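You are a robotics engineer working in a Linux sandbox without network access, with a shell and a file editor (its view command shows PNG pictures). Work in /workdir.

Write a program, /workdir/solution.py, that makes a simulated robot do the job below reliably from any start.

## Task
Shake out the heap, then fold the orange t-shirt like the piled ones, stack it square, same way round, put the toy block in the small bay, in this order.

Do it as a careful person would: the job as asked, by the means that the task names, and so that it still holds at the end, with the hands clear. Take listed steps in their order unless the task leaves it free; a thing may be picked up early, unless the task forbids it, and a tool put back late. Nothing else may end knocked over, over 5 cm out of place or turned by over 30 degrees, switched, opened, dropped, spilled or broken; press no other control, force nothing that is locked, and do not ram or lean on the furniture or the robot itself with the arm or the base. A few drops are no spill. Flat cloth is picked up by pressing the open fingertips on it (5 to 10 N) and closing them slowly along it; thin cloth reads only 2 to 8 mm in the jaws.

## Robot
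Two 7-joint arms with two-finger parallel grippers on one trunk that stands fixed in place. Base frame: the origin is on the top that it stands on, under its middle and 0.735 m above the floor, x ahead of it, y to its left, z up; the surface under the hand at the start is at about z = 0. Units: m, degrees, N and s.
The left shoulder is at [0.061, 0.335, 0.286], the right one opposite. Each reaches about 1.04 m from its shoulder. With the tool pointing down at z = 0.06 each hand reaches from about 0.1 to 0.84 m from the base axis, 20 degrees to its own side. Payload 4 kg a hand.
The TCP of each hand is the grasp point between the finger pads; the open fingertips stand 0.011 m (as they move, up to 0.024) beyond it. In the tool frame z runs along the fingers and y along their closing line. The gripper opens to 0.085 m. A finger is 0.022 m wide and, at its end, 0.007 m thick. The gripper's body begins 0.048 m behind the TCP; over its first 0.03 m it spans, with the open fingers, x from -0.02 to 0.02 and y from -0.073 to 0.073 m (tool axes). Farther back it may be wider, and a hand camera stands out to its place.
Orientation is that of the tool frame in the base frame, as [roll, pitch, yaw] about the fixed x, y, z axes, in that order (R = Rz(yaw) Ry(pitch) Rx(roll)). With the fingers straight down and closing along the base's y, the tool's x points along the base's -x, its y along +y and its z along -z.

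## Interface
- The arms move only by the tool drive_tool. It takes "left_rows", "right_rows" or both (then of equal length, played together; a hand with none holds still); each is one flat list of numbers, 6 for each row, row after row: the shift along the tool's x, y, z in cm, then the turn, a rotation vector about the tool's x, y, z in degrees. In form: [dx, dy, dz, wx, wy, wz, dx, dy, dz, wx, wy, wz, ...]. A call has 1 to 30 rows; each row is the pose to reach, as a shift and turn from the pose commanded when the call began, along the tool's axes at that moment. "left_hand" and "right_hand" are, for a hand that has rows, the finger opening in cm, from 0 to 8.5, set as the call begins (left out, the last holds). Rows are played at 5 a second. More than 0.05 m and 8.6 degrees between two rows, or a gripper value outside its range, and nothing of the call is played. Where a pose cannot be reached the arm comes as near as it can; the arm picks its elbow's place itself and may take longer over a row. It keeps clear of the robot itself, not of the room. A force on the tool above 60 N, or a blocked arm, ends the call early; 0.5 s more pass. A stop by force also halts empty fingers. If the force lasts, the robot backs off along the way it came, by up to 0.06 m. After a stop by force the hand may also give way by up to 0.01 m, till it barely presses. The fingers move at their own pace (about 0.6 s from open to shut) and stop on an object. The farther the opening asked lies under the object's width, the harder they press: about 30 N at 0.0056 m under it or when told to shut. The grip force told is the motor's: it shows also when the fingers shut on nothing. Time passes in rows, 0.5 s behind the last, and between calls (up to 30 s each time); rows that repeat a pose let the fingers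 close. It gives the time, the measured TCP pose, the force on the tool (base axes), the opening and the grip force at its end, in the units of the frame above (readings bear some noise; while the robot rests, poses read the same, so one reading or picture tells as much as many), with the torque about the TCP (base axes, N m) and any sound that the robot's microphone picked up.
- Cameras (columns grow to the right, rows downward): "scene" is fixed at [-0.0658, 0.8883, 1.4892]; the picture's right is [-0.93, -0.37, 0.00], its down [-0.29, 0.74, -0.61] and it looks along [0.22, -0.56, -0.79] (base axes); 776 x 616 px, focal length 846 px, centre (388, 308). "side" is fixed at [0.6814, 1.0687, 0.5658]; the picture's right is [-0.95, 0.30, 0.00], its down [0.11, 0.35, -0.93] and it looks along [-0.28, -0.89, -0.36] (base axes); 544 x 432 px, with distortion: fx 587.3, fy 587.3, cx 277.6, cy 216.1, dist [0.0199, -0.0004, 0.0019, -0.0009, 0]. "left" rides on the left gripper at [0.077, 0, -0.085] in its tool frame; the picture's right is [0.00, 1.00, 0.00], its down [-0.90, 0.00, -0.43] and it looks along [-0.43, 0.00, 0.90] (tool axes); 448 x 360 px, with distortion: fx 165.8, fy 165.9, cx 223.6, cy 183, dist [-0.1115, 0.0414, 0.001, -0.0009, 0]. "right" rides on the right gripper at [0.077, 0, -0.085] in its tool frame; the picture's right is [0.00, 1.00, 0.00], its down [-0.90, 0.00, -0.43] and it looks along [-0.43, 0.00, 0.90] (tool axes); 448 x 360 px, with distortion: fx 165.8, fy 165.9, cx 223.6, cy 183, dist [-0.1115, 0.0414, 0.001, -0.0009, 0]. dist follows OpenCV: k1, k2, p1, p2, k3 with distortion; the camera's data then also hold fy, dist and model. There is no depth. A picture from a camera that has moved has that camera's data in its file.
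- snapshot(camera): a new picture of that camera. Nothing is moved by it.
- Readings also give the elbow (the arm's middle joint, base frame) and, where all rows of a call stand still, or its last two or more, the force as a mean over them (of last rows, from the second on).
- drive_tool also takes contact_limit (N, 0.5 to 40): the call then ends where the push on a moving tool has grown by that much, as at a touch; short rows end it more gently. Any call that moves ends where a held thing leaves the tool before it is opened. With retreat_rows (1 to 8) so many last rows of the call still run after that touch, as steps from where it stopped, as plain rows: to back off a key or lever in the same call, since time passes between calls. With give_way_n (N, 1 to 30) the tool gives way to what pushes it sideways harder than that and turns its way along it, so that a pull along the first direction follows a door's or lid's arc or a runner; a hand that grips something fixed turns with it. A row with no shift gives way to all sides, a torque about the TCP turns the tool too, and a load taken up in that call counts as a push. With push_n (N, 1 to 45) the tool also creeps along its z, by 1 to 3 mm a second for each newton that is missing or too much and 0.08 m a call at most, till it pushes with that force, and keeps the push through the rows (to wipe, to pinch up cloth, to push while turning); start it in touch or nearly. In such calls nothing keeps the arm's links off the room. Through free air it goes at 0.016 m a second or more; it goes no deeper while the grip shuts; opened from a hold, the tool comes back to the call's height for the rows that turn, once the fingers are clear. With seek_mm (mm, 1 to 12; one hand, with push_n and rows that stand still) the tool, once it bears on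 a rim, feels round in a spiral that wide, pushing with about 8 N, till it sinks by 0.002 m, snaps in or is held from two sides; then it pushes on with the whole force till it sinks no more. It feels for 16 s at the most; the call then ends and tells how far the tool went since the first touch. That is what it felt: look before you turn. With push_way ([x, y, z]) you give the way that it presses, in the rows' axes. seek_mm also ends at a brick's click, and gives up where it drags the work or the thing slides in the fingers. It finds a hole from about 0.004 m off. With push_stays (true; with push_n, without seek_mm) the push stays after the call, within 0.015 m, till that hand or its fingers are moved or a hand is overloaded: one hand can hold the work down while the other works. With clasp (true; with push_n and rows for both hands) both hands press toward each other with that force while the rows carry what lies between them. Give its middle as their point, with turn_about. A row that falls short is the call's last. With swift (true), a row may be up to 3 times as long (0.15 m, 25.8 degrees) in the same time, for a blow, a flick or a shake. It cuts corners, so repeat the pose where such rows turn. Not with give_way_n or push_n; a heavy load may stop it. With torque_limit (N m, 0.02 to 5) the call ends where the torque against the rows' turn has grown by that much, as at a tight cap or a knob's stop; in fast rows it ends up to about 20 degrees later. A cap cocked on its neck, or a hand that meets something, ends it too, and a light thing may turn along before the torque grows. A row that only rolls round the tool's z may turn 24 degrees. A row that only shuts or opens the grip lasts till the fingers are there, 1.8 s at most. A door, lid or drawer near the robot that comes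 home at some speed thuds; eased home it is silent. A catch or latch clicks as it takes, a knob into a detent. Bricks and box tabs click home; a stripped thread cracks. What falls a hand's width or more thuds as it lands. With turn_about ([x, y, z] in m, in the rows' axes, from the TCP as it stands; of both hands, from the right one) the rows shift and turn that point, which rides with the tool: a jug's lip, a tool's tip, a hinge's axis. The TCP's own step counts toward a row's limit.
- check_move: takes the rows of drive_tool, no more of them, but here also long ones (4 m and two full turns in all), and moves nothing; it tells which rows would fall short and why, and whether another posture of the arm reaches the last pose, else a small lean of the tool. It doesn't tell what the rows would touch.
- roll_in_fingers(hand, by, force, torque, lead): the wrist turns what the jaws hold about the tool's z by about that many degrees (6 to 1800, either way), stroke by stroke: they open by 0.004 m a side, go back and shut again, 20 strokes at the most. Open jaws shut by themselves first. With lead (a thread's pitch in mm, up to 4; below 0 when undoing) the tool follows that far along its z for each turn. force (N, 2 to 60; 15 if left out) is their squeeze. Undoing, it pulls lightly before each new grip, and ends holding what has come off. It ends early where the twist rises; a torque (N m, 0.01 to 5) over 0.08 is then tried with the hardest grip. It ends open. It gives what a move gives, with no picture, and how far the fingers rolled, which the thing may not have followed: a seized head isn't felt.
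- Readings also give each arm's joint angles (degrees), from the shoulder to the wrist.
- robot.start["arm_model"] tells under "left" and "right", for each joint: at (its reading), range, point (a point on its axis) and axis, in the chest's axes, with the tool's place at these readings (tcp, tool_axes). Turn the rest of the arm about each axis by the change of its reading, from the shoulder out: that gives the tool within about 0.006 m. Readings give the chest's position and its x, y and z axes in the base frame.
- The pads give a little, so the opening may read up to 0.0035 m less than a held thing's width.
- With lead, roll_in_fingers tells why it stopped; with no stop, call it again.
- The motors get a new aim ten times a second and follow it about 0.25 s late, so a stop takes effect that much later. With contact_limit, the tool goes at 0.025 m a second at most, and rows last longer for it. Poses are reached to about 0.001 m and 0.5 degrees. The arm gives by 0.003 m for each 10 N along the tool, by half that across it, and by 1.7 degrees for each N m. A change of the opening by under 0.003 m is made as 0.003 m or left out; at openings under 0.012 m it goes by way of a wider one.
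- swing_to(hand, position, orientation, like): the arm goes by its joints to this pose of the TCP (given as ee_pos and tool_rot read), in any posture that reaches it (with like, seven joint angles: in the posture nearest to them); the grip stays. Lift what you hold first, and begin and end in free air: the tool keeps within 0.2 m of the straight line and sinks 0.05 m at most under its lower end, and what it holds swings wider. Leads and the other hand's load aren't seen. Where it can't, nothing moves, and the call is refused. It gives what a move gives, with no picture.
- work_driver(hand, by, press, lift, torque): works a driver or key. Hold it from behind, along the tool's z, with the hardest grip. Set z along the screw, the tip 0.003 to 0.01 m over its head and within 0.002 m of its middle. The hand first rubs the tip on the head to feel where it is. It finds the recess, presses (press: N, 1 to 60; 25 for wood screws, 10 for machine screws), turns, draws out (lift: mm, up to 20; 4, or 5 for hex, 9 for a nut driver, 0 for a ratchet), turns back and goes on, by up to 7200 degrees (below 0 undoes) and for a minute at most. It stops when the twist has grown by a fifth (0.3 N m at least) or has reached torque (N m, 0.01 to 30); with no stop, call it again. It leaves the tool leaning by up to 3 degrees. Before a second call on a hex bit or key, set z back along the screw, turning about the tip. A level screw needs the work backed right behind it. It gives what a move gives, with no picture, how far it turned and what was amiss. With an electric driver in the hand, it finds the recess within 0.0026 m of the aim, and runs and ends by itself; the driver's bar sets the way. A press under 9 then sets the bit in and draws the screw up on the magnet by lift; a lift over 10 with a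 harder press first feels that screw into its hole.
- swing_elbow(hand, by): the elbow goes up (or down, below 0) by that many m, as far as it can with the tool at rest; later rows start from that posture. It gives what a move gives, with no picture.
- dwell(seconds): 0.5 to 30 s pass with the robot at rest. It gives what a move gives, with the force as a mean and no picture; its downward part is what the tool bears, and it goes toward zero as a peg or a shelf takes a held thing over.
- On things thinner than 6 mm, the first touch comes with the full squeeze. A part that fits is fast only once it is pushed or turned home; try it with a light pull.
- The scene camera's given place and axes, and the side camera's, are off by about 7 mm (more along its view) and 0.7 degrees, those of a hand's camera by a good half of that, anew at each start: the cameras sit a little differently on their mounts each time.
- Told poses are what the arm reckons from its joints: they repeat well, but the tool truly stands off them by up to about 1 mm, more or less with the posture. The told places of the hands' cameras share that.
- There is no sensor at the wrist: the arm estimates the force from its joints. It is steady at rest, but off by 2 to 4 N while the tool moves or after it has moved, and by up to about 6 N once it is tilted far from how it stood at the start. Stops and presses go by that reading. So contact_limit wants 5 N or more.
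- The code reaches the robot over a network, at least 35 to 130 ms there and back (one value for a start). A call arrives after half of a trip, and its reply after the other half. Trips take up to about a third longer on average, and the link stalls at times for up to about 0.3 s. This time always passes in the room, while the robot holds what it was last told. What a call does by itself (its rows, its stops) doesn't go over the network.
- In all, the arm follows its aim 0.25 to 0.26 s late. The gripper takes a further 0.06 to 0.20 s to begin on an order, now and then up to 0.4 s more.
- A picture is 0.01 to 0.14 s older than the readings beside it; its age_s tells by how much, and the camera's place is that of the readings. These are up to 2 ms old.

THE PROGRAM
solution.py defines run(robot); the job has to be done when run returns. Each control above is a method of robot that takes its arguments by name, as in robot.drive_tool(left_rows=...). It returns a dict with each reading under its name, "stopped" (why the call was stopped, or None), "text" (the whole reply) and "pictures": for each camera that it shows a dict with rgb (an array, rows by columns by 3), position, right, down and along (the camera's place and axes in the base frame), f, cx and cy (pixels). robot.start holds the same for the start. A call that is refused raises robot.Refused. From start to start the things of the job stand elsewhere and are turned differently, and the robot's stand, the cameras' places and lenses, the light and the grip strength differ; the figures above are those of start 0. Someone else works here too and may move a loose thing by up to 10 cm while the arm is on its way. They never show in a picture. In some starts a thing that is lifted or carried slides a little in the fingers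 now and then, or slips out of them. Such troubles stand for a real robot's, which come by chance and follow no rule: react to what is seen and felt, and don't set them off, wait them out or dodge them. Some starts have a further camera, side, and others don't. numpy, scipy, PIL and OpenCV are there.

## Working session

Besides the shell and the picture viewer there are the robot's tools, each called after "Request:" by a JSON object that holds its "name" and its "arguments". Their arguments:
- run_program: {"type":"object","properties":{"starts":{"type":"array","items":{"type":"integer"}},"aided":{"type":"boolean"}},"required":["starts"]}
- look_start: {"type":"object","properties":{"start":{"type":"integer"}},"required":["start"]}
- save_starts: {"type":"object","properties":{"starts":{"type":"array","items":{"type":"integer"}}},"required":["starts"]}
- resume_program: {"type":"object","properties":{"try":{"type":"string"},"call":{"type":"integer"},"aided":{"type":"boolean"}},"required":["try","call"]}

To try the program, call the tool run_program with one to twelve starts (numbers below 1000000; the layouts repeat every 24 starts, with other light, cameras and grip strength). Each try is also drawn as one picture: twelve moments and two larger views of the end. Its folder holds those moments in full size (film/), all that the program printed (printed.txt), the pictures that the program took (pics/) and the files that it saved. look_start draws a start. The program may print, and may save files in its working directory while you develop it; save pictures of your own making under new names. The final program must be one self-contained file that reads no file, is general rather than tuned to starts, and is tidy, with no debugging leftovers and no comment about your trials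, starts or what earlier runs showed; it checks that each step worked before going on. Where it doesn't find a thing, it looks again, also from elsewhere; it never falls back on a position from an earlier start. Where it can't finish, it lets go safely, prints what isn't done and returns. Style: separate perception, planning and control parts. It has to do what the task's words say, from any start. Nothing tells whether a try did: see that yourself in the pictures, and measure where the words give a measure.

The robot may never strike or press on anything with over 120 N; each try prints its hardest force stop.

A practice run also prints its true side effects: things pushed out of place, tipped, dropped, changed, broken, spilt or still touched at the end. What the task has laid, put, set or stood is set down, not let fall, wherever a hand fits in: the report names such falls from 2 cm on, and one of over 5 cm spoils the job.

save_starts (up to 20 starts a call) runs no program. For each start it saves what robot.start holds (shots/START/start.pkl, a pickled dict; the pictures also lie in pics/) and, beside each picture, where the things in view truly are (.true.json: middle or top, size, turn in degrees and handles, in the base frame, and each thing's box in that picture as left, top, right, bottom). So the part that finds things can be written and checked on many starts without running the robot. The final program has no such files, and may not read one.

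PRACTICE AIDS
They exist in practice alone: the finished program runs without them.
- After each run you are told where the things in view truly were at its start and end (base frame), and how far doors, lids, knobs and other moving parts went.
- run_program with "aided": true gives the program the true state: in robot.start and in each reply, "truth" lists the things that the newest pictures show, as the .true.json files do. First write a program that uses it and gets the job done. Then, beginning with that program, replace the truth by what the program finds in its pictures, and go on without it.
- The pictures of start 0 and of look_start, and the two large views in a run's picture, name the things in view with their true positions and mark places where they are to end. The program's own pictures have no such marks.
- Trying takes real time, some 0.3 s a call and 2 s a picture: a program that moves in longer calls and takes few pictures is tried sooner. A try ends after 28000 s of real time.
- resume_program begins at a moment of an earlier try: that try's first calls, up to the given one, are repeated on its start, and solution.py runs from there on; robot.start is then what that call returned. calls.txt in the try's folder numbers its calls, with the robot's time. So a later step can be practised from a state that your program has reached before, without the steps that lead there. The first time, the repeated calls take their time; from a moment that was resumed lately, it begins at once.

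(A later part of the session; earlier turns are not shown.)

View /workdir/out/b.png

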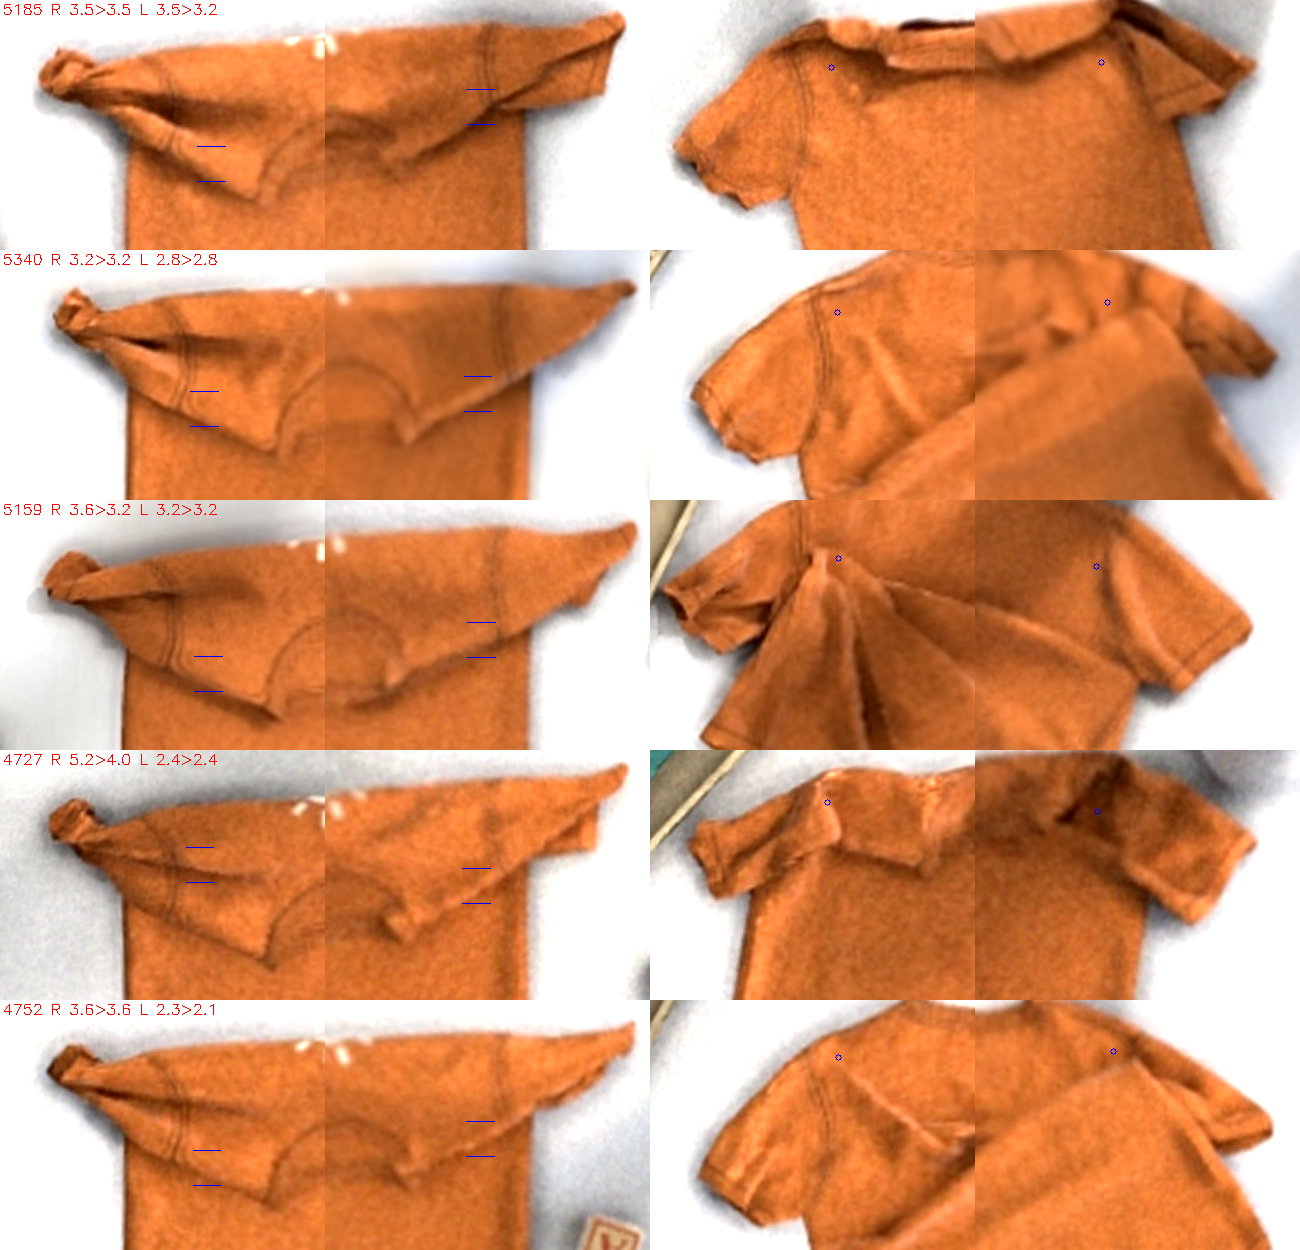

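```bash
cd /workdir && cat build.sh && wc -l src/*.py && cat src/a_head.py src/b_see.py
```

```text
#!/bin/bash
cd /workdir; cat src/a_head.py src/b_see.py src/c_plan.py src/d_ctl.py src/e_job.py "$@" > solution.py
   70 src/a_head.py
  399 src/b_see.py
  511 src/c_plan.py
  193 src/d_ctl.py
  257 src/e_job.py
 1430 total
"""Shake out a t-shirt, fold it, stack it on the pile and put the toy block away.

Parts: geometry, perception (pictures -> places), planning (places -> hand paths),
control (paths -> robot calls) and the job itself. Units are m and degrees.
"""
import contextlib
import itertools
import math
from collections import namedtuple

import cv2
import numpy as np
from scipy.spatial.transform import Rotation

HANDS = ("left", "right")
SIDE = {"left": 1, "right": -1}


class Setback(Exception):
    """A step did not work."""


# ---------------------------------------------------------------- geometry

def unit(heading):
    return np.array([math.cos(math.radians(heading)), math.sin(math.radians(heading))])


def heading_of(vector):
    return math.degrees(math.atan2(vector[1], vector[0]))


def wrap(angle):
    return (angle + 180) % 360 - 180


class Frame:
    """A place on the table with a heading: 'ahead' runs along it, 'left' across it."""

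    def __init__(self, origin, heading):
        self.origin, self.heading = np.array(origin[:2], float), heading
        self.axes = np.array([unit(heading), unit(heading + 90)])

    def at(self, ahead, left=0.0):
        return self.origin + ahead * self.axes[0] + left * self.axes[1]

    def local(self, points):
        return (np.asarray(points)[..., :2] - self.origin) @ self.axes.T


class Box(Frame):
    """A rectangle about its middle, 'length' along the heading."""

    def __init__(self, origin, heading, length, width):
        super().__init__(origin, heading)
        self.length, self.width = length, width

    def corners(self):
        return np.array([self.at(a * self.length / 2, b * self.width / 2)
                         for a, b in ((1, 1), (1, -1), (-1, -1), (-1, 1))])

    def contains(self, points, margin=0.0):
        return (abs(self.local(points)) < (self.length / 2 + margin, self.width / 2 + margin)).all(-1)

    def facing(self, heading):
        """The same rectangle, described from the side nearest to this heading."""
        quarters = round(wrap(heading - self.heading) / 90)
        size = (self.width, self.length) if quarters % 2 else (self.length, self.width)
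        return Box(self.origin, wrap(self.heading + 90 * quarters), *size)


# -------------------------------------------------------------- perception

# Colours as ranges of log(red/green) and log(green/blue), with the table top as white.
ORANGE = ((0.36, 1.4), (0.36, 1.4))
TEAL = ((-0.9, -0.36), (-0.06, 0.14))
TRAY_WOOD = ((0.04, 0.24), (0.13, 0.45))
BLOCK_WOOD = ((0.12, 1.5), (0.14, 0.6))
TABLE_GREY = ((-0.07, 0.07), (-0.08, 0.09))
PACKETS = (((0.6, 1.4), (-0.1, 0.25)), ((0.03, 0.27), (0.58, 1.3)),
           ((-0.8, -0.35), (0.2, 0.45)), ((-0.6, -0.25), (-0.5, -0.25)))
LETTER_RED = 0.29

PILE_TOP, TRAY_RIM, BLOCK_SIZE, PACKET_MIDDLE = 0.047, 0.018, 0.04, 0.03
BODY_WIDTH, SHOULDER_GRIP = 0.315, 0.11


class View:
    """One picture, balanced to the table's white, to be read at points of the base frame."""

    def __init__(self, picture, opening=None, offset=(0, 0, 0)):
        self.camera, self.on_hand = picture, opening is not None
        self.axes = np.array([picture[name] for name in ("right", "down", "along")], float)
        self.position = picture["position"] + offset @ self.axes
        image = cv2.GaussianBlur(picture["rgb"].astype(np.float32), (0, 0), 0.7) + 4
        self.clear = np.ones(image.shape[:2], np.float32)
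        if opening is not None:
            row, column = np.indices(self.clear.shape)
            below = row - picture["cy"] - 5
            self.clear[(below > 0) & (abs(column - picture["cx"]) < 22 + 700 * opening + 1.25 * below)] = 0
        pixels = image[self.clear > 0][::7]
        light = pixels.mean(1)
        pale = (np.ptp(pixels, axis=1) < 0.3 * pixels.max(1)) & (light > np.percentile(light, 45))
        self.image = image / np.median(pixels[pale] if pale.any() else pixels, axis=0)

    def project(self, points):
        camera, rays = self.camera, (points - self.position) @ self.axes.T
        depth = np.maximum(rays[..., 2], 1e-3)
        x, y = rays[..., 0] / depth, rays[..., 1] / depth
        k1, k2, p1, p2, k3 = camera.get("dist", np.zeros(5))
        r2 = np.minimum(x * x + y * y, 25)
        gain = 1 + r2 * (k1 + r2 * (k2 + r2 * k3))
        x, y = (x * gain + 2 * p1 * x * y + p2 * (r2 + 2 * x * x),
                y * gain + 2 * p2 * x * y + p1 * (r2 + 2 * y * y))
        return (np.clip(camera["cx"] + camera["f"] * x, -9, 9999).astype(np.float32),
                np.clip(camera["cy"] + camera.get("fy", camera["f"]) * y, -9, 9999).astype(np.float32))


def mount_offset(view, tcp, tool):
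    """How far a hand's camera sits off its told place, in its own axes, judged by the wide open fingers."""
    face, inside, end = 0.0128, 0.0425, -0.0277
    along, across = end + np.linspace(0.0012, 0.028, 9), inside + np.array([0.001, 0.003, 0.005])
    light = list(itertools.product([face], across, along))
    dark = [*itertools.product(face - np.array([0.0015, 0.005]), [inside], along),
            *itertools.product([face], across, (end - 0.001, end - 0.003))]
    marks = np.vstack([np.multiply(light + dark, (1, sign, 1)) for sign in (1, -1)])
    pattern = np.tile([1] * len(light) + [-1] * len(dark), 2)
    pattern = (pattern - pattern.mean()) / pattern.std()
    grey, offset = np.log(view.image.mean(2)), np.zeros(3)
    for step, count in ((0.0015, 10), (0.0003, 6)):
        offsets = offset + step * np.array(list(itertools.product(range(-count, count + 1), repeat=3)))
        seen = cv2.remap(grey, *view.project(tcp + (marks - offsets[:, None]) @ tool.T), cv2.INTER_LINEAR)
        match = (seen * pattern).mean(1) / (seen.std(1) + 0.02)
        offset = offsets[match.argmax()]
    return view.axes @ tool @ offset * (match.max() > 0.7)


class Grid:
    """Square cells over a box on the table; rows run ahead and columns to the left."""

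    def __init__(self, box, cell):
        self.box, self.cell = box, cell
        ahead, left = np.meshgrid(np.arange(-box.length / 2, box.length / 2, cell),
                                  np.arange(-box.width / 2, box.width / 2, cell), indexing="ij")
        self.points = box.origin + np.dstack([ahead, left]) @ box.axes

    def index(self, points):
        cells = (self.box.local(points) + (self.box.length / 2, self.box.width / 2)) / self.cell
        cells = np.clip(np.rint(cells).astype(int), 0, np.array(self.points.shape[:2]) - 1)
        return cells[..., 0], cells[..., 1]

    def disc(self, radius):
        size = 2 * round(radius / self.cell) + 1
        return cv2.getStructuringElement(cv2.MORPH_ELLIPSE, (size, size))

    def morph(self, mask, operation, radius):
        return cv2.morphologyEx(mask.astype(np.uint8), operation, self.disc(radius)) > 0

    def around(self, mask, width):
        return self.morph(mask, cv2.MORPH_DILATE, width) & ~self.morph(mask, cv2.MORPH_DILATE, 0.012)

    def blobs(self, mask, smallest, largest=10.0):
        """The connected parts of a mask with an area in this range, the largest first."""
        count, labels, stats, _ = cv2.connectedComponentsWithStats(mask.astype(np.uint8))
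        areas = stats[:, cv2.CC_STAT_AREA] * self.cell ** 2
        return [labels == k for k in sorted(range(1, count), key=lambda k: -areas[k])
                if smallest <= areas[k] <= largest]

    def outline(self, mask):
        contours, _ = cv2.findContours(mask.astype(np.uint8), cv2.RETR_EXTERNAL, cv2.CHAIN_APPROX_NONE)
        cells = max(contours, key=len)[:, 0]
        return self.points[cells[:, 1], cells[:, 0]]


class Plan:
    """What a view shows of a level plane, seen from straight above."""

    def __init__(self, view, grid, height):
        u, v = view.project(np.dstack([grid.points, np.full(grid.points.shape[:2], height)]))
        self.seen = cv2.remap(view.clear, u, v, cv2.INTER_LINEAR) > 0.99
        colour = np.log(cv2.remap(view.image, u, v, cv2.INTER_LINEAR, borderValue=(1, 1, 1)))
        self.red, self.yellow = colour[..., 0] - colour[..., 1], colour[..., 1] - colour[..., 2]
        self.light = np.exp(colour.max(2))

    def coloured(self, colour):
        (red_low, red_high), (yellow_low, yellow_high) = colour
        return ((self.red > red_low) & (self.red < red_high)
                & (self.yellow > yellow_low) & (self.yellow < yellow_high) & (self.light > 0.1))

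    def bare(self):
        return self.coloured(TABLE_GREY) & (self.light > 0.42)


TABLE_GRID = Grid(Box((0.45, 0), 0, 1.2, 1.9), 0.004)


def agreed(plans, masks):
    """The cells that are set in every plan that sees them: tall things lose their smear."""
    seen = np.any([plan.seen for plan in plans], axis=0)
    return seen & np.all([mask | ~plan.seen for plan, mask in zip(plans, masks)], axis=0)


def bounding_box(points):
    middle, size, angle = cv2.minAreaRect(points.astype(np.float32))
    return Box(middle, angle, *size)


def edge(points, frame, start, end):
    """The line (offset, slope) that bounds the points ahead of the frame, over a stretch across it."""
    ahead, left = frame.local(points).T
    stations = np.linspace(start, end, 13)
    near = [ahead[abs(left - station) < 0.004] for station in stations]
    if sum(len(part) > 0 for part in near) < 7:
        raise Setback("an edge is not in sight")
    across, reach = np.array([(station, part.max()) for station, part in zip(stations, near) if len(part)]).T
    first, second = np.triu_indices(len(across), 3)
    slope = np.median((reach[second] - reach[first]) / (across[second] - across[first]))
    return np.median(reach - slope * across), slope


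def fitted_box(points, heading):
    """The rectangle through the middle stretches of an outline's four sides."""
    box = bounding_box(points).facing(heading)
    for _ in range(2):
        spans = (0.36 * box.width, 0.36 * box.length) * 2
        sides = [edge(points, Frame(box.origin, box.heading + 90 * k), -span, span) for k, span in enumerate(spans)]
        (front, left, back, right), slopes = np.array(sides).T
        turn = math.degrees(math.atan(np.average(slopes, weights=np.square(spans))))
        box = Box(box.at((front - back) / 2, (left - right) / 2), box.heading - turn, front + back, left + right)
    return box


def find_back_wall(views):
    """The row of packets along the back wall, as a frame that faces the wall."""
    spots = []
    for view in views:
        plan = Plan(view, TABLE_GRID, PACKET_MIDDLE)
        for colour in PACKETS:
            mask = TABLE_GRID.morph(plan.coloured(colour) & (plan.light > 0.3), cv2.MORPH_OPEN, 0.008)
            spots += [TABLE_GRID.points[blob].mean(0) for blob in TABLE_GRID.blobs(mask, 0.0009, 0.009)]
    spots = np.array([spot for spot in spots if spot[0] > 0.25])
    best = spots[:0]
    for one, other in itertools.combinations(spots, 2):
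        if np.linalg.norm(one - other) > 0.15:
            row = spots[abs(Frame(one, heading_of(other - one)).local(spots)[:, 1]) < 0.02]
            best = max(best, row, key=len)
    if len(best) < 3:
        return None
    normal = np.linalg.svd(best - best.mean(0))[2][1]
    return Frame(best.mean(0), heading_of(normal * np.sign(normal @ best.mean(0))))


def spot(views, colour, ground):
    """Roughly where cloth of this colour lies on that ground, even if it is partly hidden."""
    spots = []
    for view in views:
        plan = Plan(view, TABLE_GRID, 0.04)
        for blob in TABLE_GRID.blobs(TABLE_GRID.morph(plan.coloured(colour) & plan.seen, cv2.MORPH_OPEN, 0.008), 0.004):
            share = plan.coloured(ground)[TABLE_GRID.around(blob, 0.06) & plan.seen].mean()
            if share > 0.2:
                spots.append((share * blob.sum(), TABLE_GRID.points[blob].mean(0)))
    return max(spots, key=lambda item: item[0])[1] if spots else None


def find_cloth(views, grid, height):
    """The cells that the orange shirt covers."""
    plans = [Plan(view, grid, height) for view in views]
    mask = grid.morph(agreed(plans, [plan.coloured(ORANGE) for plan in plans]), cv2.MORPH_CLOSE, 0.004)
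    blobs = grid.blobs(mask, 0.012)
    return blobs[0] if blobs else None


def collar_strength(view, box, height):
    """How much seam shows in the middle of the box's front end."""
    grid = Grid(Box(box.at(box.length / 2 - 0.045), box.heading, 0.05, 0.09), 0.002)
    light = np.log(Plan(view, grid, height).light)
    return np.abs(cv2.GaussianBlur(light, (0, 0), 1) - cv2.GaussianBlur(light, (0, 0), 4)).mean()


def find_pile(view):
    """The top shirt of the pile, heading for its collar, if the view shows all of it."""
    plan = Plan(view, TABLE_GRID, PILE_TOP)
    for blob in TABLE_GRID.blobs(plan.coloured(TEAL) & plan.seen, 0.02, 0.07):
        rim = TABLE_GRID.morph(blob, cv2.MORPH_DILATE, 0.036) & ~blob
        if plan.seen[rim].all() and plan.coloured(TRAY_WOOD)[rim].mean() > 0.2:
            grid = Grid(Box(TABLE_GRID.points[blob].mean(0), 0, 0.4, 0.4), 0.002)
            points = grid.outline(grid.blobs(Plan(view, grid, PILE_TOP - 0.008).coloured(TEAL), 0)[0])
            rough = bounding_box(points)
            pile = fitted_box(points, rough.heading + (0 if rough.length > rough.width else 90))
            return max(pile, pile.facing(pile.heading + 180), key=lambda box: collar_strength(view, box, PILE_TOP))
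    return None


def find_tray(view, pile):
    """The tray that the pile lies in, heading for its small bay."""
    grid = Grid(Box(pile.origin, pile.heading, 0.56, 0.4), 0.002)
    plan = Plan(view, grid, TRAY_RIM)
    mask = grid.morph(plan.coloured(TRAY_WOOD) | plan.coloured(TEAL) | plan.coloured(ORANGE), cv2.MORPH_CLOSE, 0.012)
    blobs = grid.blobs(grid.morph(mask, cv2.MORPH_OPEN, 0.01), 0.05)
    if not blobs:
        raise Setback("the tray is not in sight")
    tray = fitted_box(grid.outline(blobs[0]), pile.heading)
    return tray.facing(heading_of(tray.origin - pile.origin))


def block_colour(view, grid, height, tray):
    """The cells that show the block's wood, leaving out those in line with the tray."""
    plan = Plan(view, grid, height)
    mask = plan.coloured(BLOCK_WOOD) & plan.seen
    if tray:
        eye, above = view.position[:2], view.position[2]
        mask &= ~tray.contains(eye + (grid.points - eye) * (above - TRAY_RIM) / (above - height), 0.005)
    return plan, mask


def find_block(views, wall, tray):
    """The toy block on the bare table, from the view that looks down on it most steeply."""
    found = []
    for view in views:
        plan, mask = block_colour(view, TABLE_GRID, BLOCK_SIZE, tray)
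        for blob in TABLE_GRID.blobs(TABLE_GRID.morph(mask, cv2.MORPH_OPEN, 0.008), 0.0009, 0.005):
            middle = TABLE_GRID.points[blob].mean(0)
            lettered = np.percentile(plan.red[blob], 90) > LETTER_RED
            alone = plan.bare()[TABLE_GRID.around(blob, 0.03)].mean() > (0.4 if tray else 0.55)
            if lettered and alone and wall.local(middle)[0] < -0.08:
                offset = view.position[:2] - middle
                found.append((np.linalg.norm(offset) / view.position[2], view, middle))
    if not found:
        return None
    _, view, middle = min(found, key=lambda item: item[0])
    grid = Grid(Box(middle, 0, 0.14, 0.14), 0.001)
    (_, top), (low, foot) = (block_colour(view, grid, height, tray) for height in (BLOCK_SIZE, 0.004))
    mask = grid.morph(top & (foot | ~low.seen), cv2.MORPH_CLOSE, 0.003)
    blobs = grid.blobs(grid.morph(mask, cv2.MORPH_OPEN, 0.003), 0.0005)
    return bounding_box(grid.outline(blobs[0])) if blobs else None


def block_is_in(view, bay):
    grid = Grid(Box(bay.origin, bay.heading, 0.044, 0.21), 0.002)
    plan = Plan(view, grid, BLOCK_SIZE)
    return ((plan.red > LETTER_RED) & plan.seen).sum() * grid.cell ** 2 > 0.00025


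def free_room(views, cloth, solids):
    """For each cell of the table, how far it is to the nearest thing that is not the shirt."""
    plans = [Plan(view, TABLE_GRID, 0.0) for view in views]
    taken = agreed(plans, [~plan.bare() & ~plan.coloured(ORANGE) for plan in plans])
    taken &= ~TABLE_GRID.morph(cloth, cv2.MORPH_DILATE, 0.03)
    taken = TABLE_GRID.morph(taken, cv2.MORPH_OPEN, 0.008)
    for box in solids:
        taken |= box.contains(TABLE_GRID.points)
    return cv2.distanceTransform((~taken).astype(np.uint8), cv2.DIST_L2, 5) * TABLE_GRID.cell


def cloth_outline(views, near, height):
    grid = Grid(Box(near, 0, 0.84, 0.84), 0.002)
    mask = find_cloth(views, grid, height)
    if mask is None:
        raise Setback("the shirt is not in sight")
    return grid.outline(mask)


def tip_of(outline, heading, near=None):
    """The point of an outline, or of its part near a place, that sticks out farthest along a heading."""
    points = outline if near is None else outline[np.linalg.norm(outline - near, axis=1) < 0.03]
    if not len(points):
        raise Setback("a sleeve is not where it was")
    reach = points @ unit(heading)
    return points[reach > reach.max() - 0.003].mean(0)


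def find_sleeves(views, near, heading):
    """The two corners that stick out of the heap farthest from each other, each seen from its own side."""
    hull = cv2.convexHull(cloth_outline(views.values(), near, 0.005).astype(np.float32))[:, 0]
    spans = np.linalg.norm(hull[:, None] - hull, axis=2)
    left = max(np.unravel_index(spans.argmax(), spans.shape), key=lambda k: hull[k] @ unit(heading + 90))
    far = hull[spans[left] > spans.max() - 0.015]
    across = heading_of(hull[left] - far.mean(0))
    corners = {"left": (across, hull[left]), "right": (across + 153, far[(far @ unit(across + 90)).argmax()])}
    tips = {}
    for hand, (outward, corner) in corners.items():
        in_sight = Plan(views[hand], Grid(Box(corner, 0, 0.06, 0.06), 0.01), 0.0).seen.all()
        tips[hand] = tip_of(cloth_outline([views[hand]] if in_sight else views.values(), near, 0.003), outward, corner)
    return tips


def flap_edge(view, crease, left):
    """Where the shoulder seam of a flap that lies folded over a crease shows as a dark line, if it does."""
    grid = Grid(Box(crease.at(0.09, left), crease.heading, 0.2, 0.07), 0.001)
    light = np.log(Plan(view, grid, 0.005).light)
    dark = np.clip(cv2.GaussianBlur(light, (0, 0), 6) - cv2.GaussianBlur(light, (0, 0), 1.2), -0.06, 0.06)
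    depth, slope, across = np.meshgrid(np.arange(0.055, 0.13, 0.001), np.arange(0.15, 0.75, 0.05),
                                       np.linspace(-0.03, 0.03, 31), indexing="ij")
    lines = crease.origin + np.stack([depth - slope * across * np.sign(left), left + across], -1) @ crease.axes
    darkness = dark[grid.index(lines)].mean(2).max(1)
    return crease.at(depth[darkness.argmax(), 0, 0], left) if darkness.max() > 0.03 else None


def find_seams(views, crease):
    """Both shoulder seams of a shirt whose top lies folded over a crease, if both show."""
    seams = {hand: flap_edge(views[hand], crease, 0.01 + SHOULDER_GRIP * SIDE[hand]) for hand in HANDS}
    return None if any(seam is None for seam in seams.values()) else seams


class Shape:
    """An outline, measured in a frame."""

    def __init__(self, outline, frame):
        self.frame, self.local = frame, frame.local(outline)

    def reach(self, axis, sign, station):
        near = self.local[abs(self.local[:, 1 - axis] - station) < 0.006, axis] * sign
        if not len(near):
            raise Setback("the shirt is out of shape")
        return sign * near.max()

    def end(self, sign, left):
        """Where the outline's front (+1) or back (-1) end is, at a place across it."""
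        return self.reach(0, sign, left)

    def side(self, sign, ahead):
        """Where the outline's left (+1) or right (-1) side is, at a place along it."""
        return self.reach(1, sign, ahead)

    def hem_corner(self, sign):
        return np.array([-0.022, self.side(sign, -0.025)])

    def cuff(self, sign):
        """The outer end of a sleeve."""
        upper = self.local[self.local[:, 0] < self.local[:, 0].min() + 0.2]
        reach = upper[:, 1] * sign
        return np.array([upper[reach > reach.max() - 0.015, 0].mean(), sign * reach.max()])


class Sleeves(Shape):
    """A shirt that has been laid down, however well. Its frame stands between the cuffs and heads for the hem."""

    def __init__(self, outline, heading):
        self.tips = {hand: tip_of(outline, heading + 110 * SIDE[hand]) for hand in HANDS}
        across = self.tips["left"] - self.tips["right"]
        super().__init__(outline, Frame(self.tips["right"] + across / 2, heading_of(across) - 90))
        self.apart = np.linalg.norm(across) > 0.33 and abs(wrap(self.frame.heading - heading)) < 35
        body = self.local[abs(self.local[:, 1]) < 0.12, 0]
        self.shoulders_out = body.min() < -0.05 and body.max() > 0.18


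class Spread(Shape):
    """A shirt that lies spread out. Its frame stands mid-hem and heads from the collar to the hem."""

    def __init__(self, outline, heading):
        reach = Frame((0, 0), heading).local(outline)
        lower = reach[reach[:, 0] > reach[:, 0].max() - 0.15, 1]
        frame = Frame(Frame((0, 0), heading).at(reach[:, 0].max(), (lower.min() + lower.max()) / 2), heading)
        for _ in range(3):
            hem, hem_slope = edge(outline, frame, -0.11, 0.11)
            left, left_slope = edge(outline, Frame(frame.origin, frame.heading + 90), 0.04, 0.16)
            right, right_slope = edge(outline, Frame(frame.origin, frame.heading - 90), -0.16, -0.04)
            left, right = left + 0.1 * left_slope, right - 0.1 * right_slope
            turn = math.degrees(math.atan((2 * hem_slope + left_slope + right_slope) / 4))
            frame = Frame(frame.at(hem, (left - right) / 2), frame.heading - turn)
        super().__init__(outline, frame)
        self.width = left + right
        self.length, slope = edge(outline, Frame(frame.origin, frame.heading + 180), -0.11, 0.11)
        self.top = Frame(frame.at(-self.length), frame.heading - math.degrees(math.atan(slope)))

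    def is_even(self, sleeves, length):
        """Whether the body has its full width and at least this length, and lies square to the sleeves."""
        return (abs(self.width - BODY_WIDTH) < 0.03 and self.length > length
                and abs(wrap(self.frame.heading - sleeves.frame.heading)) < 12)
```

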